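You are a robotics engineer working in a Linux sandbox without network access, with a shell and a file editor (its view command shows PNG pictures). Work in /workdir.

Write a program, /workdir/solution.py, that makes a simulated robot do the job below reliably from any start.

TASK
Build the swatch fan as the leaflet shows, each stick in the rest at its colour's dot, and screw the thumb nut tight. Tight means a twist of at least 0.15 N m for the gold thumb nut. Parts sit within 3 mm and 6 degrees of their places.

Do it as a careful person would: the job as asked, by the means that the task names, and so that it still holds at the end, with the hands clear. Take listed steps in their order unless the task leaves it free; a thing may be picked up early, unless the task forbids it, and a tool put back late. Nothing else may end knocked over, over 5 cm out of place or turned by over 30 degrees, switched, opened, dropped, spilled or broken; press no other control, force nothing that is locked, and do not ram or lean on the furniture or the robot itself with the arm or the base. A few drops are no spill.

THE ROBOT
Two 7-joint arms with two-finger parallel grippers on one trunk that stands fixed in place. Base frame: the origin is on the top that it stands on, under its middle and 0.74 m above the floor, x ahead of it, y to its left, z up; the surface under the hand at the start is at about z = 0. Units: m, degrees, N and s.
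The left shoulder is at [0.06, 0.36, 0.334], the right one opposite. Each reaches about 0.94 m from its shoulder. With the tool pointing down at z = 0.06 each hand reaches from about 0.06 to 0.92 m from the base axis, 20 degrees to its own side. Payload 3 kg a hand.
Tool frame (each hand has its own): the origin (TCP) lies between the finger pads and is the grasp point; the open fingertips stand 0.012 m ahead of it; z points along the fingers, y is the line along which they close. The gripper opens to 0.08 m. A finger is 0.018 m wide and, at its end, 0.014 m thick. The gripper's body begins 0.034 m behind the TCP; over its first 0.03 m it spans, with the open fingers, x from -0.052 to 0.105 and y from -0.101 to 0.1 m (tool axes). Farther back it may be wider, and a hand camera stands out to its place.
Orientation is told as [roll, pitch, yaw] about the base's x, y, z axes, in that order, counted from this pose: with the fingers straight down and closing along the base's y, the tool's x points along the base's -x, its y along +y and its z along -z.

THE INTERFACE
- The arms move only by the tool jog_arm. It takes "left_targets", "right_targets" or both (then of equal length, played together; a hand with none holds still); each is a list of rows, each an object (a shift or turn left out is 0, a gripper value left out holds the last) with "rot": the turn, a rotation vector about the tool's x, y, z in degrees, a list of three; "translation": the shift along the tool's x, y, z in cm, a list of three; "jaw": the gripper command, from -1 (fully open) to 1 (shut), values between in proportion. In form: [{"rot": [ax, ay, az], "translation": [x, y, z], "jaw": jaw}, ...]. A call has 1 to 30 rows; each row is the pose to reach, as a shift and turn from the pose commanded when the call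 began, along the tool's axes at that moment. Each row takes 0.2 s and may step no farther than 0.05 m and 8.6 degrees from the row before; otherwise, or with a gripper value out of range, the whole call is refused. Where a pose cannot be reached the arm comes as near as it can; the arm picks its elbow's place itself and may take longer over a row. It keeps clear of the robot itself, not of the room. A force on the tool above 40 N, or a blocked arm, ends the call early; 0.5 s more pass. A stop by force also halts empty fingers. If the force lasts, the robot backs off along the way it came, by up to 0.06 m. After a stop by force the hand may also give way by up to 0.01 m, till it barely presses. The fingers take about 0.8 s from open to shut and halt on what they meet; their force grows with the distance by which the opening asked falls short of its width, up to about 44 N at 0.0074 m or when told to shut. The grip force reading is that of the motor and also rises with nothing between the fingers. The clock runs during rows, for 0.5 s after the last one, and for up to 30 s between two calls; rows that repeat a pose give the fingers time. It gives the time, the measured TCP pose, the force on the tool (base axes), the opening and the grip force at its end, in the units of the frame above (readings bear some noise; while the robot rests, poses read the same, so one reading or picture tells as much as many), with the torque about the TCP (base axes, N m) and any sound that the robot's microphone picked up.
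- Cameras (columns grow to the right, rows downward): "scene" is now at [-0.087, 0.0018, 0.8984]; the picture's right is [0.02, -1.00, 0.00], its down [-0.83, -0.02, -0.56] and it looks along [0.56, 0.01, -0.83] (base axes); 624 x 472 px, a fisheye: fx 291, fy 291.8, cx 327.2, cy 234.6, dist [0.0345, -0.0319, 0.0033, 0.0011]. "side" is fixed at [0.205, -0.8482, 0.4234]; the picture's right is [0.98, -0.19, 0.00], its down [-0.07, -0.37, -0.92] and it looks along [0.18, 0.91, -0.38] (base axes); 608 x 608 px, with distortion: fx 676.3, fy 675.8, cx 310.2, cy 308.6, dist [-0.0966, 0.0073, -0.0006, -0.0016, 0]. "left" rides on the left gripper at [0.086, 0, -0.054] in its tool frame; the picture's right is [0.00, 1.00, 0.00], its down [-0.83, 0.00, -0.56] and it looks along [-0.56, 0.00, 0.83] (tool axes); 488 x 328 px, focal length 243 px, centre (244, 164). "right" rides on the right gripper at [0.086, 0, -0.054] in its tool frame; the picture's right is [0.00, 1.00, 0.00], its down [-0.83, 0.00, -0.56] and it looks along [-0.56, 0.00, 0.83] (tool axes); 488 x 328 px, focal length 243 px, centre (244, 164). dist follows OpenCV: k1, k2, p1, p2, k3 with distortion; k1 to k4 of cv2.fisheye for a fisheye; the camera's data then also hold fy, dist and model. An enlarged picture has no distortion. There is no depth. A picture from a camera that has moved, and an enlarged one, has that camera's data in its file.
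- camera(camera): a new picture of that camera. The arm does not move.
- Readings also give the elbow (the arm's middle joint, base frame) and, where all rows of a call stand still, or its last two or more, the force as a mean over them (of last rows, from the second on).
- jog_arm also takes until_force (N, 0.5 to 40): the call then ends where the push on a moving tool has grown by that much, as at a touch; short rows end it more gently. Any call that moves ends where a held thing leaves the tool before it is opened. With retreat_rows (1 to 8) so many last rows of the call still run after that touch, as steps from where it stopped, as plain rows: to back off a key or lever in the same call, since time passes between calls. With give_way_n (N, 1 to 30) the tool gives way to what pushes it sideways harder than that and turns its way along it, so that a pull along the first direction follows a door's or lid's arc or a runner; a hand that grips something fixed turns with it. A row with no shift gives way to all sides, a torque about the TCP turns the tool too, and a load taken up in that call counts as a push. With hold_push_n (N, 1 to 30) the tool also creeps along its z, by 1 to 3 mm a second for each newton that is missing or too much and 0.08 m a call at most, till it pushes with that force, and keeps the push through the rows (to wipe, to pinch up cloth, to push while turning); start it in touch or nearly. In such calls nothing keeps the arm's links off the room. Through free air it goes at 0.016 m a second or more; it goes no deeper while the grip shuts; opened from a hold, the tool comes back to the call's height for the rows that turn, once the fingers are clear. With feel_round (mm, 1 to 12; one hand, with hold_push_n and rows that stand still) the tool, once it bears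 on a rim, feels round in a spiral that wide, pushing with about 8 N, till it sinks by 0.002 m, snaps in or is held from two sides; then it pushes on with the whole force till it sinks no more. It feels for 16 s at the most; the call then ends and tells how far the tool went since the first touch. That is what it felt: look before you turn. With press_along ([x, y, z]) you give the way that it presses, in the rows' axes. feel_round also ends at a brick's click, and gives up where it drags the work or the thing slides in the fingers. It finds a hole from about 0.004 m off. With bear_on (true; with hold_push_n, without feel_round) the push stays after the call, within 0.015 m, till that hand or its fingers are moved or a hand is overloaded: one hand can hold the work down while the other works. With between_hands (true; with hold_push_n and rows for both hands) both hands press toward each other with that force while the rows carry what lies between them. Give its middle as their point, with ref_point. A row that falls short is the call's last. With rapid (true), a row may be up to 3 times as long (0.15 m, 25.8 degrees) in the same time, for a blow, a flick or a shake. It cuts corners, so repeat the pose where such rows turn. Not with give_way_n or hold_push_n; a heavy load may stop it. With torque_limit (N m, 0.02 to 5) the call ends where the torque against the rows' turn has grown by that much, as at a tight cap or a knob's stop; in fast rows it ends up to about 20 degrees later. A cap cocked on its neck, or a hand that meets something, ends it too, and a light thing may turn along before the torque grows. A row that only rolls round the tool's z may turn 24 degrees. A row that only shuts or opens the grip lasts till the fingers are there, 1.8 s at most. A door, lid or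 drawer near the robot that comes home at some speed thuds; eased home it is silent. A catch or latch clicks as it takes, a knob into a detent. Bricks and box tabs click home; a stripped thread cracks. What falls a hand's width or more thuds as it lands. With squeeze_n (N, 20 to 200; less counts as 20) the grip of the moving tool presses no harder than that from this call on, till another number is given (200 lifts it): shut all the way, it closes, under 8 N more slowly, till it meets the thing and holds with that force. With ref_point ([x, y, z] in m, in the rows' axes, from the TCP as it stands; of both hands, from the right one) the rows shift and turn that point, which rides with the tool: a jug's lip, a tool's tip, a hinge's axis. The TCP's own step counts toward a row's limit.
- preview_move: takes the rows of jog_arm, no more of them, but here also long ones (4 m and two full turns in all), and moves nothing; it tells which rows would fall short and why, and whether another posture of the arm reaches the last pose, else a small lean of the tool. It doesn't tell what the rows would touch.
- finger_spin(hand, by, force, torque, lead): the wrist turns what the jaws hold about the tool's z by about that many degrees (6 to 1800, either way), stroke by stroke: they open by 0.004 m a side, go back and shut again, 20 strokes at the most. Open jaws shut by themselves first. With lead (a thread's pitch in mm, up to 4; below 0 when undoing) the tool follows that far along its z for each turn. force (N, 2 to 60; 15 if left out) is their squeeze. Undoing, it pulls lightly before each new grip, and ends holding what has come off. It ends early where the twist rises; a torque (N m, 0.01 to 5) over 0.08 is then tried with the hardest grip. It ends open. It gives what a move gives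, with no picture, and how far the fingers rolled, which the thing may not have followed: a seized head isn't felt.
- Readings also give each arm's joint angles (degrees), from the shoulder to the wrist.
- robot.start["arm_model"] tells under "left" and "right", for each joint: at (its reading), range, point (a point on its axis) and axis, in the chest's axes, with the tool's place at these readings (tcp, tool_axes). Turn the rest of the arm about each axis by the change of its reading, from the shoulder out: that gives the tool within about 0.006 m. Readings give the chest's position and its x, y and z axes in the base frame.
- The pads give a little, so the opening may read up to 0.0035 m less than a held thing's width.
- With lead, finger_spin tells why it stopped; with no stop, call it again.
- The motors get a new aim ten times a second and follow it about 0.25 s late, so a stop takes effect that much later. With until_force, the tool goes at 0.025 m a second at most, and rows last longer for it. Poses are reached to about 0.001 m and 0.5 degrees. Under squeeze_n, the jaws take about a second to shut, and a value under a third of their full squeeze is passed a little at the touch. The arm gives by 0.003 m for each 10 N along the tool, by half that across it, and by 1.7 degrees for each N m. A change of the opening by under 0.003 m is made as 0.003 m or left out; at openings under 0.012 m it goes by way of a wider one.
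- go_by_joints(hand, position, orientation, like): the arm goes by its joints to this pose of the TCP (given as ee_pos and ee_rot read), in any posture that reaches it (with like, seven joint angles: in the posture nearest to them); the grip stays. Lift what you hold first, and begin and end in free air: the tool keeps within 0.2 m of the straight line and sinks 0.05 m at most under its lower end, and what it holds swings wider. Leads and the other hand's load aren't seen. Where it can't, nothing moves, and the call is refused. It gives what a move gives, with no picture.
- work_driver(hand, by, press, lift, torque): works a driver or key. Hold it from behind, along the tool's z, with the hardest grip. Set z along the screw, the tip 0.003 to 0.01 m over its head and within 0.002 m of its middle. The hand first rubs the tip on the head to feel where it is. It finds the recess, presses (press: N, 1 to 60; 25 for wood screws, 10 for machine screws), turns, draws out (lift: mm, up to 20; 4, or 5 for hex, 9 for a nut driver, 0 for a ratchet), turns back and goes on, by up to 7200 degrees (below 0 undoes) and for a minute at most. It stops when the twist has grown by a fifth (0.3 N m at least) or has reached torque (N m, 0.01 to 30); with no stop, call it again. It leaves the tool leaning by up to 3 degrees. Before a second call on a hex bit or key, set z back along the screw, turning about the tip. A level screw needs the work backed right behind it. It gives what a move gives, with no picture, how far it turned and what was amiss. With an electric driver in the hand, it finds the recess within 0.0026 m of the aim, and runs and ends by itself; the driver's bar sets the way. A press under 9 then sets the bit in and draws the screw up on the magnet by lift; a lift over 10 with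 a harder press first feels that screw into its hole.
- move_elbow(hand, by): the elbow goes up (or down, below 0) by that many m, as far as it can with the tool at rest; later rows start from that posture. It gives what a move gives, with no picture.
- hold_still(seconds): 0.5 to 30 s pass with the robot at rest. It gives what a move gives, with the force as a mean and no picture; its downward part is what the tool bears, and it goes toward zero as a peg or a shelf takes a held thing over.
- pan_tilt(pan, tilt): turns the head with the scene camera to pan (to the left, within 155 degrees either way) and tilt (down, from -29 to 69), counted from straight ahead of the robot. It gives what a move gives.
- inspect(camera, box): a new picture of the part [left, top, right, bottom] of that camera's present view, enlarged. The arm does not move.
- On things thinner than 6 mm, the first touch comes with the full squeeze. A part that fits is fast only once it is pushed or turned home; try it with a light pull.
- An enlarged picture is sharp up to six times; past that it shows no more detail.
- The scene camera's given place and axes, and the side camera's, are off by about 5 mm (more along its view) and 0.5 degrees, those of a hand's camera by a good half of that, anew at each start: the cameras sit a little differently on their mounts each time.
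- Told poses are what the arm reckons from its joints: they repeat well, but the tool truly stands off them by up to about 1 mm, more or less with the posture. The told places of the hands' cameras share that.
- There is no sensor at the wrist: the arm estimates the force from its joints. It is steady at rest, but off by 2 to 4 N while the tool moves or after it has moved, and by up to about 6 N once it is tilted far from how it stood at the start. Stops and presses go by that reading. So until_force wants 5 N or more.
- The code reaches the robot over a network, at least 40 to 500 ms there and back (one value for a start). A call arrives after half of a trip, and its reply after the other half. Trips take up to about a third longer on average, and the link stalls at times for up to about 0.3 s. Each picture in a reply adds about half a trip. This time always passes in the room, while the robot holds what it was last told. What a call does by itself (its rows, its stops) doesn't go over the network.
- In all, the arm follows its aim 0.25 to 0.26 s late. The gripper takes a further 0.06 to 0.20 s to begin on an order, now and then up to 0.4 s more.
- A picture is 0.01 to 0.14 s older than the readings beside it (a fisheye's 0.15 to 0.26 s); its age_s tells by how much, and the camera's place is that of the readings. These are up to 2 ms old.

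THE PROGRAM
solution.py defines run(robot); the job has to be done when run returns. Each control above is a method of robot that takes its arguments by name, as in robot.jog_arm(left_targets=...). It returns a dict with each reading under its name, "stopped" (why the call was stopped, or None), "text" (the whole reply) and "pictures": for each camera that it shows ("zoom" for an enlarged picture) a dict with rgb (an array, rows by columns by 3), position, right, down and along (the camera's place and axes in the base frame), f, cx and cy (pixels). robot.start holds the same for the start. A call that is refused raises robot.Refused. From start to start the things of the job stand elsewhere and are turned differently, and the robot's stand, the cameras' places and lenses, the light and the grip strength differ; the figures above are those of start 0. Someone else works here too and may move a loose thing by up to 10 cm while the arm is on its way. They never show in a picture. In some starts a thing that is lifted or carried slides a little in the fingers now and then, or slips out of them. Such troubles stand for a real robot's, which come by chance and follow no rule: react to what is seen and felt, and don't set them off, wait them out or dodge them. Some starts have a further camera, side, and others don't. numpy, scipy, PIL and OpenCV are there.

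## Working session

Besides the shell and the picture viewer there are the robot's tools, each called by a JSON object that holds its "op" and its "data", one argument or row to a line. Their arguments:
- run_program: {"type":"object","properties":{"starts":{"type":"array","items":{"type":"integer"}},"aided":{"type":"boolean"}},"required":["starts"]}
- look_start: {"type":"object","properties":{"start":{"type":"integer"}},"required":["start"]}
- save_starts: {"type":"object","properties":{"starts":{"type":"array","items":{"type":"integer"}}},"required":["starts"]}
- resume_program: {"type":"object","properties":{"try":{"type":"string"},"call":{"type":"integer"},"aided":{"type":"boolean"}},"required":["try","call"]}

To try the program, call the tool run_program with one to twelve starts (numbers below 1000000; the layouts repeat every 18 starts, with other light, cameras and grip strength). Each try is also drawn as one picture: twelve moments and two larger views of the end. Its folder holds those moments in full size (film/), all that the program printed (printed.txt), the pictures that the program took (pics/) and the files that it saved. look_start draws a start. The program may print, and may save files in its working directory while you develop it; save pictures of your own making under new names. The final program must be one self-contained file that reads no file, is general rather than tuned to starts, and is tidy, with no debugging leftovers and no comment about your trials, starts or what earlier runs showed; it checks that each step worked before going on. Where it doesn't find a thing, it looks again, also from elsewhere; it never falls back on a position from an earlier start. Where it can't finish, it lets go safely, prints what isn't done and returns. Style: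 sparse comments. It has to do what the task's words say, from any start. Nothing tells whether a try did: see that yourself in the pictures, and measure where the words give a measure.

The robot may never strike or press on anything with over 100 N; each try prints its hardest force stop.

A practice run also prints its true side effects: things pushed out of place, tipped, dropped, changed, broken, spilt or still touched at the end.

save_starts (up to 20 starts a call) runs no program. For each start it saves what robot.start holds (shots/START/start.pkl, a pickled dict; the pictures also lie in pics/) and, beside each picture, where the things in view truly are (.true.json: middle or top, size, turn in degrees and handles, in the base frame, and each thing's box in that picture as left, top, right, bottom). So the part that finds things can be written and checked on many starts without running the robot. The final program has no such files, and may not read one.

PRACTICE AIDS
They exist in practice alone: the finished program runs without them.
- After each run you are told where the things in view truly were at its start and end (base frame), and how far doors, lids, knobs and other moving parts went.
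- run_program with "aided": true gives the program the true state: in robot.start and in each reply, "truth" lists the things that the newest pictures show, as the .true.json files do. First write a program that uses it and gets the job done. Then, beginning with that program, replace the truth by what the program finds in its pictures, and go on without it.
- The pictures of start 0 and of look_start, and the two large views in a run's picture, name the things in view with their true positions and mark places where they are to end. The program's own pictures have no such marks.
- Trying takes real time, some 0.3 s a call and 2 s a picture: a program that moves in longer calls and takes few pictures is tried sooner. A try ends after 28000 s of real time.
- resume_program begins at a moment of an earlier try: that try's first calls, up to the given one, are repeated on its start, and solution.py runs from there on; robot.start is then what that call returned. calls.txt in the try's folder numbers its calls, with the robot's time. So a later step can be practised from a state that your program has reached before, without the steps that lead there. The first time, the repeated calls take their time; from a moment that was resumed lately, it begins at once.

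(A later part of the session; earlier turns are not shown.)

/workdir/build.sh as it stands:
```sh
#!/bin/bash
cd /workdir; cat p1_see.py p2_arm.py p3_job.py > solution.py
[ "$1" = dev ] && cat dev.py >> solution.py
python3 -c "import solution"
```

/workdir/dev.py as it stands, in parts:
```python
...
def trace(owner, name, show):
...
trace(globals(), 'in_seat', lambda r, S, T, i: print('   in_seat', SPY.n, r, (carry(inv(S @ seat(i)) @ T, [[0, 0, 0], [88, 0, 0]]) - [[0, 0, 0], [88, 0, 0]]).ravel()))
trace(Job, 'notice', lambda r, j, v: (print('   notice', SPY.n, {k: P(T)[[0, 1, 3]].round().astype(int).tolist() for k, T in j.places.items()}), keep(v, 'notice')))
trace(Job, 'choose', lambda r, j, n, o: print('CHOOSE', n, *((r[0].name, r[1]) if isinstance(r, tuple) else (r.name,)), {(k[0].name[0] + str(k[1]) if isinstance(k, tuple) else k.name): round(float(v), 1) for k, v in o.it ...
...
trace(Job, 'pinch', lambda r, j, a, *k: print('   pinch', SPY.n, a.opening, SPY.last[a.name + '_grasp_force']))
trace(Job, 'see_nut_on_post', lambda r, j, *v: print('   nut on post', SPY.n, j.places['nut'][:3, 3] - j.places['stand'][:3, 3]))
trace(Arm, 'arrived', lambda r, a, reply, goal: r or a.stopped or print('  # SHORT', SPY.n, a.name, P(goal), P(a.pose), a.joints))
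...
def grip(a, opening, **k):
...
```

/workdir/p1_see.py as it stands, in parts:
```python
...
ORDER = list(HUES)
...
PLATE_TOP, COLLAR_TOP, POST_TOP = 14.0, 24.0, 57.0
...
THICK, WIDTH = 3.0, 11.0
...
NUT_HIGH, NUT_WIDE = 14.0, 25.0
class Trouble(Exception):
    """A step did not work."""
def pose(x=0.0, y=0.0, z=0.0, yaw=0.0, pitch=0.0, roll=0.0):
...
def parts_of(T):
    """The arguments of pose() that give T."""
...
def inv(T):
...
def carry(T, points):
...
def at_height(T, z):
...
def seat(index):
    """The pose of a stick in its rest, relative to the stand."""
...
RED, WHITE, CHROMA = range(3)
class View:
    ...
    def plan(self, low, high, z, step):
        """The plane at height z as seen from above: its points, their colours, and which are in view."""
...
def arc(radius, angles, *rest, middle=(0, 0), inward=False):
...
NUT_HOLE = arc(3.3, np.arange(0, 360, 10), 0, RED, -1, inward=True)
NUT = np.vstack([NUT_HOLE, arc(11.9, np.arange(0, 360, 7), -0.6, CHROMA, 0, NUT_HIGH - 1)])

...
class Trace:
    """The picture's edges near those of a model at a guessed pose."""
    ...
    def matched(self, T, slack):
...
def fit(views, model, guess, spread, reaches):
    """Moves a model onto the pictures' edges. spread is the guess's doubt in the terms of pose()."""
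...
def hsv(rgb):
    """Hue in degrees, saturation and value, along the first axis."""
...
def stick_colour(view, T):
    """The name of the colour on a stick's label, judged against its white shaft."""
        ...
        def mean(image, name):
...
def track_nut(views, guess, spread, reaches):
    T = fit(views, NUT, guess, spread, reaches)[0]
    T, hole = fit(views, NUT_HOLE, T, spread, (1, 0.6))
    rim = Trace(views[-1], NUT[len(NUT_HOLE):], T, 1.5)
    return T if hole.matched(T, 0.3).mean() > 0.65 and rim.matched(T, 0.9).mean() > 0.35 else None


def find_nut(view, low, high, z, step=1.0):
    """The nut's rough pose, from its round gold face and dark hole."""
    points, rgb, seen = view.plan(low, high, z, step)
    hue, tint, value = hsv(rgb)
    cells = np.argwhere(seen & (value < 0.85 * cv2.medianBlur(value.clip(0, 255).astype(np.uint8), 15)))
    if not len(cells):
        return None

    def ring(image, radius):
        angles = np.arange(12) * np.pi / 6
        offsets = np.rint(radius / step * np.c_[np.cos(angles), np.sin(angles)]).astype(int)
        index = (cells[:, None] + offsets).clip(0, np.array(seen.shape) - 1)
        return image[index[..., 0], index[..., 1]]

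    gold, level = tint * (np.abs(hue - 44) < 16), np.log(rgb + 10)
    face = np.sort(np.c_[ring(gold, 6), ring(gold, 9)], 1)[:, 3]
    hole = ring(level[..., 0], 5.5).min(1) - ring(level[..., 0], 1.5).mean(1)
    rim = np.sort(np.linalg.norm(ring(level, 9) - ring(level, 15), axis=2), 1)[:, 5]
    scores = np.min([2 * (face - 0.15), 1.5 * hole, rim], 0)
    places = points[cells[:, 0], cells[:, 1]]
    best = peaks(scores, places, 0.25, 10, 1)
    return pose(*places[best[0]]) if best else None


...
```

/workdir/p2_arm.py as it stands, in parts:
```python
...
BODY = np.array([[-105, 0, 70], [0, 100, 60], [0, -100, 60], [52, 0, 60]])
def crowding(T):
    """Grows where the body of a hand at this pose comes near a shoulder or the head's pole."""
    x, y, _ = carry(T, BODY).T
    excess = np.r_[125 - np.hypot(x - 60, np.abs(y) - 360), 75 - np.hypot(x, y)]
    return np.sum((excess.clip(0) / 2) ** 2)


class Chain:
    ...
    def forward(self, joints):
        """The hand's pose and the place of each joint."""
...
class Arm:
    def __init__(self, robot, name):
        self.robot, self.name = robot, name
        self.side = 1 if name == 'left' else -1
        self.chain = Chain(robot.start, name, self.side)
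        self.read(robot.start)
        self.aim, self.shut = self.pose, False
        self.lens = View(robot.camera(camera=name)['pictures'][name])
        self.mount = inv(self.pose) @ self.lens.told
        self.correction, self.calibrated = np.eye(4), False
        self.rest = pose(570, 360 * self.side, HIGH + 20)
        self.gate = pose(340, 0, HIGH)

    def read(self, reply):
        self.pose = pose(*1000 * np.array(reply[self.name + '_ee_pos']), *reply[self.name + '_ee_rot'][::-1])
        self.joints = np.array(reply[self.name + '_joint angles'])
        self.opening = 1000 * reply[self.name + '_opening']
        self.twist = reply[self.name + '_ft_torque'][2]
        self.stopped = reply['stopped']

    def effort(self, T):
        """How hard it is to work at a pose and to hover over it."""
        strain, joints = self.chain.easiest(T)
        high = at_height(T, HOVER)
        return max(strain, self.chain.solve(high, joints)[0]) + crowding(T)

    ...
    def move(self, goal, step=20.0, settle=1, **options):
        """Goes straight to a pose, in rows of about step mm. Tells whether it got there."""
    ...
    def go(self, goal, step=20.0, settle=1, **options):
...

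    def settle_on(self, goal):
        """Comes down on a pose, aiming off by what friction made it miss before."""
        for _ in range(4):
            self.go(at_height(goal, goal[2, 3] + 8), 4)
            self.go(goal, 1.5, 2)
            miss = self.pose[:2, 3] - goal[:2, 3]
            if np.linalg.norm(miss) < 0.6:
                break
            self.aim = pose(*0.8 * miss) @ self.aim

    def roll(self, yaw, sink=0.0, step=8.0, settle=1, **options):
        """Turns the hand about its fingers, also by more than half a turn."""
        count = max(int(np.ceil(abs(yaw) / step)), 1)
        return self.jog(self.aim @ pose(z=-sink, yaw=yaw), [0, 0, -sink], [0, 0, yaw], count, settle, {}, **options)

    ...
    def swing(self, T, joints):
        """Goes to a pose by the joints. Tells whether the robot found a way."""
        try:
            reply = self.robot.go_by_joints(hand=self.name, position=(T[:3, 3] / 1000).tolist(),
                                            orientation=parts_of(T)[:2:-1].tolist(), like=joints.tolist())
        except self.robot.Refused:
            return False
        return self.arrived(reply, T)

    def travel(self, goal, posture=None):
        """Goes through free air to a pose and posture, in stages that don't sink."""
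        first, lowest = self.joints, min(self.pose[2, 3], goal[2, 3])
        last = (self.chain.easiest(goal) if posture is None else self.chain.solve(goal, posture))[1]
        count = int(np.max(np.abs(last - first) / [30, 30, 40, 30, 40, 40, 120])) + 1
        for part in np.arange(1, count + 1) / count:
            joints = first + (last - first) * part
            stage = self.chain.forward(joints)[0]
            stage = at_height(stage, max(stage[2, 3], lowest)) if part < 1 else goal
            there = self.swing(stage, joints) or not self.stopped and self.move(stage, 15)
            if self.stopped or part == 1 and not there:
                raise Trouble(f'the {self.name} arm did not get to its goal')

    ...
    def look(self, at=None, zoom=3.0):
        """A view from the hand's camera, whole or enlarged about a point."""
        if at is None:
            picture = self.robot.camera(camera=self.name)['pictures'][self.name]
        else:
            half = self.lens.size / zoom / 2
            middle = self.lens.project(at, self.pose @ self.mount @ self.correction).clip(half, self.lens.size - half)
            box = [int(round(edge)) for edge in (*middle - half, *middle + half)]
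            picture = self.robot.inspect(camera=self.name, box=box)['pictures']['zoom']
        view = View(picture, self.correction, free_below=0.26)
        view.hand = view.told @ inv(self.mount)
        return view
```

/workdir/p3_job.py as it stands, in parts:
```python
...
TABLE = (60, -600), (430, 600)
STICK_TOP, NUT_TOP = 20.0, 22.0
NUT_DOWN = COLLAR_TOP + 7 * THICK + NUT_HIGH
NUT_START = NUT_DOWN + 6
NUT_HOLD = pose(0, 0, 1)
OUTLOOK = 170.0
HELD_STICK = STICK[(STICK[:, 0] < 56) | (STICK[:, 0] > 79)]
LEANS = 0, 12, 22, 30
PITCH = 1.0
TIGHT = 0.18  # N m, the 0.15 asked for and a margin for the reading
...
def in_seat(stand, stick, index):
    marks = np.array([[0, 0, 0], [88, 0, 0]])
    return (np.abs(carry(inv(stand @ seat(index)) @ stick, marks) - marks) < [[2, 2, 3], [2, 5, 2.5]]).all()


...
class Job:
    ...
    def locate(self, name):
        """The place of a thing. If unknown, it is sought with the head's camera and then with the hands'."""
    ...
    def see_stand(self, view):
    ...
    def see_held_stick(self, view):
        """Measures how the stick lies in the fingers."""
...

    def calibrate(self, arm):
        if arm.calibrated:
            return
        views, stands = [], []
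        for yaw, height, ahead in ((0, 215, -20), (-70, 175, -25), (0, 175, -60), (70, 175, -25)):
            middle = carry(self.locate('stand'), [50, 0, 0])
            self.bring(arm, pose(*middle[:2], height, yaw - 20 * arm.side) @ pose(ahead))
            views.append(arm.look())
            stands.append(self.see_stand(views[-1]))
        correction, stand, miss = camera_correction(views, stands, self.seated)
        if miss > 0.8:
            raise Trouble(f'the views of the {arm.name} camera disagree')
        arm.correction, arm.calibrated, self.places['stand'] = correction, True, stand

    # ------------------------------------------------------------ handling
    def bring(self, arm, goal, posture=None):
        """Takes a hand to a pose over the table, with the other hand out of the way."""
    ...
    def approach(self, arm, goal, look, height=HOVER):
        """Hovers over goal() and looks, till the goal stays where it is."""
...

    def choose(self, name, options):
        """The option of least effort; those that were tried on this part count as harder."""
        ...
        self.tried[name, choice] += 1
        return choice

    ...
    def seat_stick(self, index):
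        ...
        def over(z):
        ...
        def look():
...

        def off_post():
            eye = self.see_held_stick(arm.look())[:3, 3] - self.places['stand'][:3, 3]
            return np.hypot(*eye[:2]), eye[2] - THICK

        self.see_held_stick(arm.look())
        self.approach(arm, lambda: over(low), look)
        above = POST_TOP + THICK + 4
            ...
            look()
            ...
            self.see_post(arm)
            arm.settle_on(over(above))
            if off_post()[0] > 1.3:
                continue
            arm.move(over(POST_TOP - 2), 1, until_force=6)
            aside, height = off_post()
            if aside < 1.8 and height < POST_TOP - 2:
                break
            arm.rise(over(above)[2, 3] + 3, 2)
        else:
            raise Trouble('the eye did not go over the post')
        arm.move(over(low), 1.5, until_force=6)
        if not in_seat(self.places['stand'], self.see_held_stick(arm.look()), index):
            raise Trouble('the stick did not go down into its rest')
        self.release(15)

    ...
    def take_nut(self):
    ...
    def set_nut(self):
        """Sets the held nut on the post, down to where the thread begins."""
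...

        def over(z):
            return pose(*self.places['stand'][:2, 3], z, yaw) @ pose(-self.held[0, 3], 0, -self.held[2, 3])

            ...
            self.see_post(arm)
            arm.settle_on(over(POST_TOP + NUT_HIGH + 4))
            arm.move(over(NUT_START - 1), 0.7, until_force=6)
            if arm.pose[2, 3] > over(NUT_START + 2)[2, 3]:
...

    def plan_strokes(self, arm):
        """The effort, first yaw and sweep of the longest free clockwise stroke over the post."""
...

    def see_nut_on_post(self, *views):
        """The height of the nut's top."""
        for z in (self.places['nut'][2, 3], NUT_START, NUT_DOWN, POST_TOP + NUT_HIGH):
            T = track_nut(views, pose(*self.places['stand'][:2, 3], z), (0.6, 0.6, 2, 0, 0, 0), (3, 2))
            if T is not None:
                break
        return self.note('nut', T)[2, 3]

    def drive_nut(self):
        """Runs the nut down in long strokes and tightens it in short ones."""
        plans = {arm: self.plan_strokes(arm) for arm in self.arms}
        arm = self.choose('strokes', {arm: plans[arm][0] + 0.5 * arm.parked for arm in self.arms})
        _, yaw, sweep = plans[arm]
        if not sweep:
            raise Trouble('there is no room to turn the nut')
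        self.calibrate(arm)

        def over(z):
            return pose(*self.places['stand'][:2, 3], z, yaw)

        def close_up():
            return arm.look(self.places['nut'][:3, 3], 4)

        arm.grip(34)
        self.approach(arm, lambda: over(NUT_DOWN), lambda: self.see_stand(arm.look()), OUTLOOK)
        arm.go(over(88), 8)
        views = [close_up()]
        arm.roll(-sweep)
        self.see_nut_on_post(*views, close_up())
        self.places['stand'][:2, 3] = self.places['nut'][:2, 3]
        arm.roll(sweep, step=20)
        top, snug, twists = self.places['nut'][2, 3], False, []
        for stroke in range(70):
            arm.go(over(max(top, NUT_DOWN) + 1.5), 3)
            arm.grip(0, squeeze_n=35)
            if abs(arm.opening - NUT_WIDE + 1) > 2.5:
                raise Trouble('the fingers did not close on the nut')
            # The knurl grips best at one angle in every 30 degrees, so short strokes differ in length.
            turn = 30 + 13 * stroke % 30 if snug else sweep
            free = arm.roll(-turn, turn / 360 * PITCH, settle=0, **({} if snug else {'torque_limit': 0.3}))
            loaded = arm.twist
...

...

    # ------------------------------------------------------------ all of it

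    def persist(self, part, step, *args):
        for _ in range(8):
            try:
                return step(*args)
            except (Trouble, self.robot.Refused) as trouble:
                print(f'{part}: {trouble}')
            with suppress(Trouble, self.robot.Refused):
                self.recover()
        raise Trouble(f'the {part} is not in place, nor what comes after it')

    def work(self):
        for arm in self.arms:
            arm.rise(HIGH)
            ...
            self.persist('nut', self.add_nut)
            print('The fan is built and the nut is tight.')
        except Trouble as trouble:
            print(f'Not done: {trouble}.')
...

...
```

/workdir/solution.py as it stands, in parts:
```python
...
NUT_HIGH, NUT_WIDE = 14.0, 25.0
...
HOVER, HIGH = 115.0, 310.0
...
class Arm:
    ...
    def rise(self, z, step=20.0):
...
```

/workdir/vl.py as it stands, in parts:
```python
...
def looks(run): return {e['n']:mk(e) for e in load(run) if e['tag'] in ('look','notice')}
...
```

View /workdir/start0/pics/000_side.png

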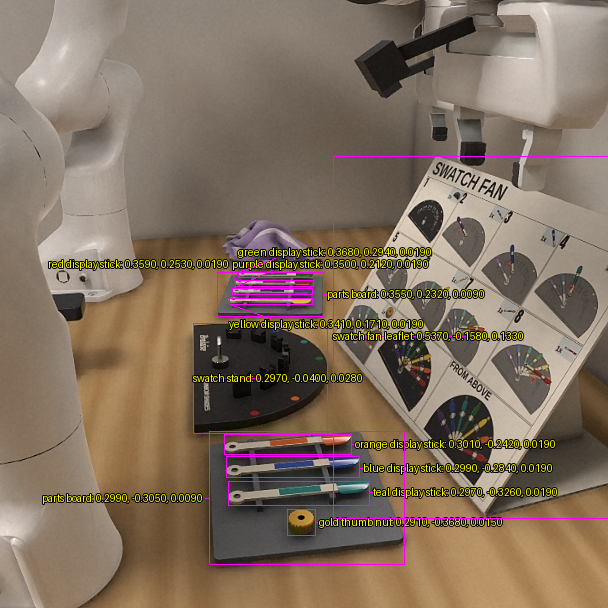

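```bash
cd /workdir && cp p1_see.py p1_v21.bak && cp p2_arm.py p2_v21.bak && cp p3_job.py p3_v21.bak && python3 - <<'E'
import re
def sub(f,a,b):
    s=open(f).read(); assert s.count(a)==1,(f,a,s.count(a)); open(f,'w').write(s.replace(a,b))
# perception
sub('p1_see.py',"NUT = np.vstack([NUT_HOLE, arc(11.9, np.arange(0, 360, 7), -0.6, CHROMA, 0, NUT_HIGH - 1)])",
"NUT_RIMS = [arc(11.9, np.arange(0, 360, 7), -0.6, plane, 0, NUT_HIGH - 1) for plane in (CHROMA, WHITE)]")
sub('p1_see.py','''    T = fit(views, NUT, guess, spread, reaches)[0]
    T, hole = fit(views, NUT_HOLE, T, spread, (1, 0.6))
    rim = Trace(views[-1], NUT[len(NUT_HOLE):], T, 1.5)
    return T if hole.matched(T, 0.3).mean() > 0.65 and rim.matched(T, 0.9).mean() > 0.35 else None
''','''    for model in NUT_RIMS:
        T = fit(views, np.vstack([NUT_HOLE, model]), guess, spread, reaches)[0]
        T, hole = fit(views, NUT_HOLE, T, spread, (1, 0.6))
        rim = Trace(views[-1], model, T, 1.5)
        if hole.matched(T, 0.3).mean() > 0.65 and rim.matched(T, 0.9).sum() > 0.35 * rim.in_view.sum():
            return T
    return None
''')
sub('p1_see.py','''    """The nut's rough pose, from its round gold face and dark hole."""''','''    """The nut's rough pose, from its dark hole and its round face, which is gold or glares."""''')
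sub('p1_see.py','''    gold, level = tint * (np.abs(hue - 44) < 16), np.log(rgb + 10)
''','''    glare = (value > 215) & (np.abs(hue - 54) < 12) & (tint > 0.08)
    gold, level = np.maximum(tint * (np.abs(hue - 44) < 16), 0.4 * glare), np.log(rgb + 10)
''')
# arm
sub('p2_arm.py','''    """Grows where the body of a hand at this pose comes near a shoulder or the head's pole."""
    x, y, _ = carry(T, BODY).T
    excess = np.r_[125 - np.hypot(x - 60, np.abs(y) - 360), 75 - np.hypot(x, y)]
''','''    """Grows where the body of a hand at this pose comes near a shoulder, the head's pole or the leaflet."""
    x, y, z = carry(T, BODY).T
    excess = np.r_[125 - np.hypot(x - 60, np.abs(y) - 360), 75 - np.hypot(x, y), (x - 0.45 * z - 405) / 5]
''')
sub('p2_arm.py','''        self.read(robot.start)
''','''        self.offset = np.zeros(3)
        self.read(robot.start)
''')
sub('p2_arm.py','''        self.pose = pose(*1000 * np.array(reply[self.name + '_ee_pos']), *reply[self.name + '_ee_rot'][::-1])
''','''        place = 1000 * np.array(reply[self.name + '_ee_pos']) - self.offset
        self.pose = pose(*place, *reply[self.name + '_ee_rot'][::-1])
''')
sub('p2_arm.py','''    def effort(self, T):''','''    def learn_offset(self, views):
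        """Tells the steady offset of the pose readings from the camera's place on the turning hand."""
        terms = np.vstack([np.c_[np.eye(2), view.hand[:2, :2]] for view in views])
        gaps = np.concatenate([(view.reading - view.hand)[:2, 3] for view in views])
        x, y, ahead, aside = np.linalg.lstsq(terms, gaps, rcond=None)[0]
        self.offset += x, y, 0
        self.mount = pose(-ahead, -aside) @ self.mount

    def effort(self, T):''')
s=open('p2_arm.py').read()
a=s.index('    def settle_on'); b=s.index('    def roll(')
open('p2_arm.py','w').write(s[:a]+s[b:])
sub('p2_arm.py',"position=(T[:3, 3] / 1000).tolist(),","position=((T[:3, 3] + self.offset) / 1000).tolist(),")
sub('p2_arm.py','''in stages that don't sink."""
        first, lowest = self.joints, min(self.pose[2, 3], goal[2, 3])
''','''in stages that neither sink nor swing out ahead."""
        first, lowest, farthest = self.joints, min(self.pose[2, 3], goal[2, 3]), max(self.pose[0, 3], goal[0, 3])
''')
sub('p2_arm.py','''            stage = self.chain.forward(joints)[0]
            stage = at_height(stage, max(stage[2, 3], lowest)) if part < 1 else goal
''','''            stage = self.chain.forward(joints)[0] if part < 1 else goal.copy()
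            stage[[0, 2], 3] = min(stage[0, 3], farthest), max(stage[2, 3], lowest)
''')
sub('p2_arm.py',"        view.hand = view.told @ inv(self.mount)\n","        view.hand, view.reading = view.told @ inv(self.mount), self.pose\n")
# job
sub('p3_job.py',"< [[2, 2, 3], [2, 5, 2.5]]).all()","< [[2, 2, 10], [2, 4, 3.5]]).all()")
sub('p3_job.py','''        arm.correction, arm.calibrated, self.places['stand'] = correction, True, stand
''','''        arm.learn_offset(views)
        arm.correction, arm.calibrated, self.places['stand'] = correction, True, stand
''')
sub('p3_job.py','''    def choose(self, name, options):''','''    def centre(self, goal, see):
        """Comes down on goal() till the held part is over the post, aiming off by what it missed before."""
        arm = self.holder
        for _ in range(5):
            arm.go(pose(z=8) @ goal(), 4)
            arm.go(goal(), 1.5, 2)
            miss = (see() - self.places['stand'])[:2, 3]
            if np.linalg.norm(miss) < 0.45:
                break
            arm.aim = pose(*0.7 * miss) @ arm.aim
        return np.linalg.norm(miss) < 0.9

    def choose(self, name, options):''')
sub('p3_job.py','''        def off_post():
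            eye = self.see_held_stick(arm.look())[:3, 3] - self.places['stand'][:3, 3]
            return np.hypot(*eye[:2]), eye[2] - THICK

        self.see_held_stick(arm.look())
''','''        def stick():
            return self.see_held_stick(arm.look())

        stick()
''')
sub('p3_job.py','''            arm.settle_on(over(above))
            if off_post()[0] > 1.3:
                continue
            arm.move(over(POST_TOP - 2), 1, until_force=6)
            aside, height = off_post()
            if aside < 1.8 and height < POST_TOP - 2:
                break
''','''            if not self.centre(lambda: over(above), stick):
                continue
            arm.move(over(POST_TOP - 2), 1, until_force=6)
            eye = (stick() - self.places['stand'])[:3, 3]
            if np.hypot(*eye[:2]) < 1.8 and eye[2] < POST_TOP + 1:
                break
''')
sub('p3_job.py','''        arm.move(over(low), 1.5, until_force=6)
        if not in_seat(self.places['stand'], self.see_held_stick(arm.look()), index):
''','''        if not arm.move(over(low), 1.5, until_force=6):
            arm.move(over(low), 1, until_force=6)
        if not in_seat(self.places['stand'], stick(), index):
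''')
sub('p3_job.py',"            return pose(*self.places['stand'][:2, 3], z, yaw) @ pose(-self.held[0, 3], 0, -self.held[2, 3])",
"            return pose(*self.places['stand'][:2, 3], z, yaw) @ pose(*-self.held[:3, 3])")
sub('p3_job.py','''            arm.settle_on(over(POST_TOP + NUT_HIGH + 4))
''','''            if not self.centre(lambda: over(POST_TOP + NUT_HIGH + 4), self.see_held_nut):
                continue
''')
sub('p3_job.py','''            middle = carry(self.locate('stand'), [50, 0, 0])
            self.bring(arm, pose(*middle[:2], height, yaw - 20 * arm.side) @ pose(ahead))
            views.append(arm.look())
''','''            views.append(self.overview(arm, yaw, height, ahead))
''')
sub('p3_job.py','''    def calibrate(self, arm):''','''    def overview(self, arm, yaw, height, ahead):
        middle = carry(self.locate('stand'), [50, 0, 0])
        self.bring(arm, pose(*middle[:2], height, yaw - 20 * arm.side) @ pose(ahead))
        return arm.look()

    def calibrate(self, arm):''')
sub('p3_job.py',"        for yaw, height, ahead in ((0, 215, -20), (-70, 175, -25), (0, 175, -60), (70, 175, -25)):\n            views.append(self.overview(arm, yaw, height, ahead))",
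"        for outlook in OVERVIEWS:\n            views.append(self.overview(arm, *outlook))")
sub('p3_job.py',"OUTLOOK = 170.0\n","OUTLOOK = 170.0\nOVERVIEWS = (0, 215, -20), (-70, 175, -25), (0, 175, -60), (70, 175, -25)\n")
sub('p3_job.py','''    # ------------------------------------------------------------ all of it
''','''    # ------------------------------------------------------------ all of it

    def check_fan(self):
        """Looks for each stick's label in its place."""
        arm = min(self.arms, key=lambda arm: (arm.parked, not arm.calibrated))
        unseen = set(ORDER)
        for outlook in OVERVIEWS:
            view = self.overview(arm, *outlook)
            stand = self.see_stand(view)
            unseen -= {name for index, name in enumerate(ORDER) if stick_colour(view, stand @ seat(index)) == name}
            if not unseen:
                return
        raise Trouble(f'no {" or ".join(unseen)} stick is seen in its rest')
''')
sub('p3_job.py','''            print('The fan is built and the nut is tight.')
        except Trouble as trouble:''','''            self.check_fan()
            print('The fan is built and the nut is tight.')
        except (Trouble, self.robot.Refused) as trouble:''')
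sub('dev.py',"trace(Job, 'notice',","trace(Arm, 'learn_offset', lambda r, a, v: print('   offset', a.name, a.offset, a.mount[:3, 3]))\ntrace(Job, 'centre', lambda r, j, *a: print('   centred', SPY.n, r))\ntrace(Job, 'notice',")
E
./build.sh dev && python3 - <<'E'
from vl import *
import time
v=looks('021_start5')[372]; print(find_nut(v,*TABLE,NUT_TOP))
L=looks('021_start7')
for n in (664,669,722):
    v=L[n]; held=pose(-0.86,-0.27,-0.67); guess=pose(*(v.hand@held)[:3,3],parts_of(v.hand)[3]); T=track_nut([v],guess,(3,.5,1,0,0,0),(4,2)); print(n,parts_of(inv(v.hand)@T))
print(find_nut(L[682],*TABLE,NUT_TOP))
cv2.imwrite('a.png',np.hstack([L[682].rgb,looks('021_start5')[372].rgb])[...,::-1])
E
```

```text
[[   1.    0.    0.  299.]
 [   0.    1.    0. -215.]
 [   0.    0.    1.   22.]
 [   0.    0.    0.    1.]]
664 [-0.82 -0.27 -0.7  -0.    0.09 -0.05]
669 [-0.76 -0.26 -1.01  0.    0.07  0.  ]
722 [-1.64 -0.25 -1.5  -0.   -0.09  0.07]
None[ WARN:0@10.749] global loadsave.cpp:1063 imwrite_ Unsupported depth image for selected encoder is fallbacked to CV_8U.
```

View /workdir/a.png

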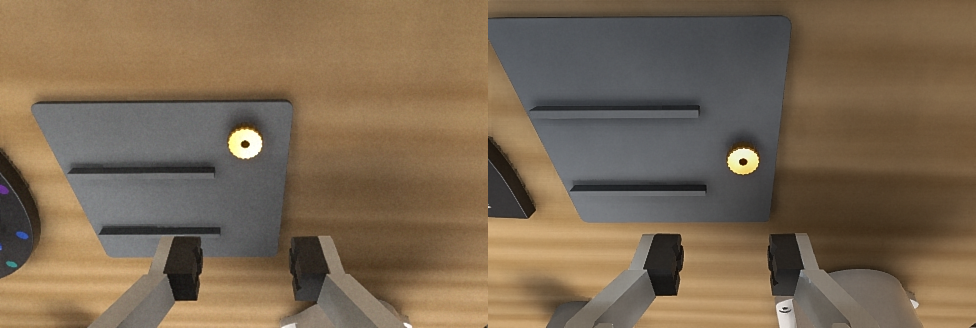

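```bash
cd /workdir && python3 - <<'E'
from vl import *
v=looks('021_start7')[682]
points,rgb,seen=v.plan((355,-231),(384,-202),22,2.0)
h,t,val=hsv(rgb)
np.set_printoptions(linewidth=200,precision=2)
print(h.round().astype(int)); print((t*100).round().astype(int)); print(val.round().astype(int))
E
```

```text
[[ 38  44  27  22  24  23  24  22  24  12  10  19   3  91  74]
 [ 16  31  26  27  28  29  32  30  34  29  24  22  23  62  37]
 [ 20  18  25  32  41  38  41  42  46  41  41  32  16  37  16]
 [ 13  22  30  41  52  54  56  58  57  55  53  44  28  22   8]
 [ 12  30  37  48  60  60  53  58  60  60  59  53  42  28   6]
 [ 19  36  46  58  61  59  54  56  59  60  60  59  49  36  10]
 [ 22  38  51  60  61  57  48  44  50  59  60  60  55  42  19]
 [ 25  38  55  62  62  50  39  36  40  56  59  59  56  43  24]
 [ 22  34  52  60  62  50  38  36  42  57  60  60  56  43  18]
 [ 28  35  51  60  60  58  48  43  53  60  60  60  54  40  17]
 [ 19  37  48  60  60  60  60  59  59  60  59  59  49  35  23]
 [ 16  32  38  49  58  60  60  60  60  60  59  54  41  28  38]
 [  8  24  33  39  48  56  59  59  59  58  50  43  34  21 358]
 [345  17  30  34  39  43  48  47  47  43  40  36  31  29  34]
 [ 29  20  26  30  33  36  37  36  37  36  34  31  18 353  37]]
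[[ 2  4  5  5  9 10 12 10  9  7  5  3  1  1  1]
 [ 3  5  9 11 15 20 25 21 22 19 12  6  4  2  2]
 [ 4  6 13 18 20 17 15 13 19 29 27 14  7  4  2]
 [ 5 10 17 16  9  5  5  6 11 20 27 30 15  5  2]
 [ 7 17 19  5  3  3  4  6 10 17 25 34 32  8  2]
 [10 25 15  4  2  3  4  8 10 18 27 34 39 17  3]
 [12 22  9  3  3  5 14 26 18 20 29 36 40 26  4]
 [13 20  6  4  4  9 50 82 48 25 30 37 41 34  5]
 [14 23  6  5  5 10 54 90 53 26 30 36 41 37  5]
 [13 29 11  5  6  8 19 30 24 23 30 37 43 38  4]
 [11 36 20  7  7  8  9 12 18 24 30 37 48 28  3]
 [ 7 27 42 14  8  9 12 15 21 26 32 40 55 15  2]
 [ 5 14 47 40 21 14 16 21 26 29 39 57 38  6  1]
 [ 1  7 23 59 54 43 34 39 42 52 59 55 14  3  1]
 [ 2  5 11 30 53 73 68 74 71 71 49 23  5  2  2]]
[[ 89  90  91  91  93  93  95  96  96  95  94  94  95  97  97]
 [ 90  88  91  92  95 101 111 108 110 100  97  95  96  97  97]
 [ 91  90  92  99 126 161 204 196 199 165 119  98  96  96  97]
 [ 91  92  97 144 220 245 253 252 252 246 206 137 100  96  96]
 [ 95  99 133 230 253 254 254 254 255 254 252 215 120 101  98]
 [ 98 110 214 253 255 254 253 253 254 255 255 250 183 109 103]
 [ 97 127 241 255 255 253 219 194 228 254 255 254 226 122 106]
 [ 96 148 250 255 254 236 118  88 136 247 254 254 238 120 105]
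 [ 96 147 249 254 254 236 118  79 128 246 254 255 239 126 101]
 [ 92 132 243 254 255 253 218 166 220 254 254 254 224 114 100]
 [ 89 102 220 253 254 255 254 251 253 253 254 252 190 101  97]
 [ 86  88 139 238 254 254 255 255 254 254 253 229 123  95  96]
 [ 84  82  88 165 232 253 255 254 254 249 221 150  89  90  98]
 [ 83  80  75  85 138 182 217 212 214 160 124  78  82  89  98]
 [ 87  80  72  71  80  86 107 105 103  77  71  70  79  90  98]]
```

```bash
cd /workdir && python3 - <<'E'
def sub(f,a,b):
    s=open(f).read(); assert s.count(a)==1,(f,a,s.count(a)); open(f,'w').write(s.replace(a,b))
sub('p1_see.py','''    glare = (value > 215) & (np.abs(hue - 54) < 12) & (tint > 0.08)
    gold, level = np.maximum(tint * (np.abs(hue - 44) < 16), 0.4 * glare), np.log(rgb + 10)
    face = np.sort(np.c_[ring(gold, 6), ring(gold, 9)], 1)[:, 3]
''','''    gold, level = tint * (np.abs(hue - 45) < 17), np.log(rgb + 10)
    shine = np.maximum(gold, 0.4 * (value > 225))
    face = np.minimum(np.sort(np.c_[ring(shine, 6), ring(shine, 9)], 1)[:, 3], np.sort(ring(gold, 10), 1)[:, 8])
''')
E
./build.sh dev && python3 - <<'E'
from vl import *
import glob
# every whole view and survey of the last runs: where is a nut reported?
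for run in ('021_start7','021_start5','021_start14','021_start15','018_start0','018_start6'):
    try: L=looks(run)
    except Exception as e: print(run,e); continue
    hits=[]
    for n,v in L.items():
        if v.f<300 or v.hand is None:
            c=v.camera[:2,3]
            T=find_nut(v,*TABLE,NUT_TOP)
            if T is not None: hits.append((n,*T[:2,3].astype(int).tolist()))
    print(run,hits)
E
```

```text
021_start7 [(8, 312, -236), (10, 312, -235), (11, 312, -236), (15, 302, -224), (31, 302, 275), (77, 302, 273), (173, 302, -221), (175, 301, -222), (180, 302, -223), (215, 302, -223), (217, 301, -223), (222, 302, -223), (265, 302, -223), (580, 371, -215), (648, 368, -217), (650, 368, -218), (682, 371, -216), (688, 379, -228), (690, 379, -229), (691, 378, -229), (697, 368, -216), (699, 369, -217), (727, 348, 116)]
021_start5 [(8, 309, -205), (10, 310, -206), (11, 309, -206), (60, 295, -214), (62, 295, -215), (64, 295, -214), (69, 295, -214), (92, 295, -215), (94, 294, -215), (96, 294, -215), (101, 295, -214), (213, 295, -214), (215, 295, -214), (372, 299, -215), (378, 309, -205), (380, 310, -206), (381, 309, -206), (387, 295, -217), (389, 294, -217)]
021_start14 [(9, 255, -379), (10, 256, -379), (73, 244, -375), (75, 243, -376), (77, 243, -375), (80, 243, -375), (109, 244, -376), (111, 244, -376), (113, 245, -375), (116, 244, -377), (211, 244, -376), (487, 244, -376), (533, 244, -375), (540, 244, -376), (577, 246, -377), (604, 246, -49)]
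021_start15 [(9, 254, -335), (10, 251, -335), (61, 260, -325), (74, 259, -325), (76, 260, -325), (78, 258, -326), (81, 260, -325), (107, 258, -327), (109, 259, -326), (114, 259, -326), (247, 259, -325), (309, 262, -328), (334, 239, -3)]
018_start0 [(9, 301, -373), (10, 301, -374), (59, 298, -373), (71, 291, -368), (73, 291, -367), (78, 291, -368), (102, 291, -367), (104, 291, -366), (109, 291, -367), (192, 291, -367), (251, 301, -373), (252, 300, -374), (299, 294, -368)]
018_start6 [(9, 268, -331), (10, 268, -330), (70, 263, -324), (72, 262, -324), (77, 263, -324), (101, 264, -325), (103, 263, -324), (108, 263, -324), (211, 263, -324), (332, 266, -325)]
```

```bash
cd /workdir && python3 - <<'E'
def sub(f,a,b):
    s=open(f).read(); assert s.count(a)==1,(f,a,s.count(a)); open(f,'w').write(s.replace(a,b))
s=open('p3_job.py').read()
a=s.index('    def see_nut_on_post'); b=s.index('    # ------------------------------------------------------------ all of it')
s=s[:a]+'''    def see_nut_on_post(self, *views):
        """The pose of the nut on the post, or None."""
        for z in (NUT_DOWN + 3, NUT_START, NUT_DOWN, POST_TOP + NUT_HIGH):
            T = track_nut(views, at_height(self.places['stand'], z), (0.6, 0.6, 2, 0, 0, 0), (3, 2))
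            if T is not None:
                return T
        return None

    def drive_nut(self):
        """Runs the nut down in long strokes and tightens it in short ones. Tells whether it was on the post."""
        plans = {arm: self.plan_strokes(arm) for arm in self.arms}
        arm = self.choose('strokes', {arm: plans[arm][0] + 0.5 * arm.parked for arm in self.arms})
        _, yaw, sweep = plans[arm]
        if not sweep:
            raise Trouble('there is no room to turn the nut')
        self.calibrate(arm)

        def over(z):
            return pose(*self.places['stand'][:2, 3], z, yaw)

        def close_up():
            return arm.look(over(NUT_DOWN + 3)[:3, 3], 4)

        arm.grip(34)
        self.approach(arm, lambda: over(NUT_DOWN), lambda: self.see_stand(arm.look()), OUTLOOK)
        arm.go(over(88), 8)
        first = close_up()
        arm.roll(-sweep)
        nut = self.see_nut_on_post(first, close_up())
        if nut is None:
            return False
        self.places['stand'][:2, 3] = nut[:2, 3]
        arm.roll(sweep, step=20)
        snug, twists = False, []
        for stroke in range(70):
            arm.go(over(max(nut[2, 3], NUT_DOWN) + 1.5), 3)
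            arm.grip(0, squeeze_n=35)
            if abs(arm.opening - NUT_WIDE + 1) > 2.5:
                raise Trouble('the fingers did not close on the nut')
            # The knurl grips best at one angle in every 30 degrees, so short strokes differ in length.
            turn = 30 + 13 * stroke % 30 if snug else sweep
            free = arm.roll(-turn, turn / 360 * PITCH, settle=0, **({} if snug else {'torque_limit': 0.3}))
            loaded = arm.twist
            arm.grip(34)
            twists.append(loaded - arm.twist)
            arm.roll((yaw - parts_of(arm.aim)[3] + 20) % 360 - 20, step=20)
            if not snug or twists[-1] >= TIGHT:
                nut = self.see_nut_on_post(close_up())
            if nut is None:
                raise Trouble('the nut is not seen on the post')
            down = nut[2, 3] < NUT_DOWN + 1
            snug = down and (snug or not free or twists[-1] > 0.07)
            if sum(twist >= TIGHT for twist in twists) >= 2:
                if not down:
                    raise Trouble('the nut is tight before it is down')
                arm.rise(HOVER, 8)
                return True
        raise Trouble('the nut did not get tight')

    def add_nut(self):
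        """A nut that has been picked up before is first looked for on the post."""
        if 'nut' in self.homes and self.drive_nut():
            return
        self.take_nut()
        self.set_nut()
        if not self.drive_nut():
            raise Trouble('the nut is not seen on the post')

'''+s[b:]
open('p3_job.py','w').write(s)
sub('dev.py',"print('   nut on post', SPY.n, j.places['nut'][:3, 3] - j.places['stand'][:3, 3])","print('   nut on post', SPY.n, None if r is None else r[:3, 3] - j.places['stand'][:3, 3])")
E
./build.sh dev && python3 -m pyflakes solution.py 2>/dev/null | head; python3 -c "import solution"; cat brief.sh
```

```text
#!/bin/bash
for d in /workdir/runs/$1; do echo "=== $(basename $d)"; grep -v "^   \(held\|in_seat [0-9]* True\|stand\|stick\|tip\|notice\|nut\|twist\|strokes\|calib\|pinch\)" $d/printed.txt | sed 's/ {.*}//; s/the commanded pose.*//' | cut -c1-${2:-230} | awk '/^CHOOSE/{printf "[%s %s %s] ",$2,$3,$4; c=1; next}{if(c)print ""; c=0; print}'; grep "^   pinch" $d/printed.txt | head -1; grep "^   twist" $d/printed.txt | awk '{printf "%s ",$3}'; echo; done
```

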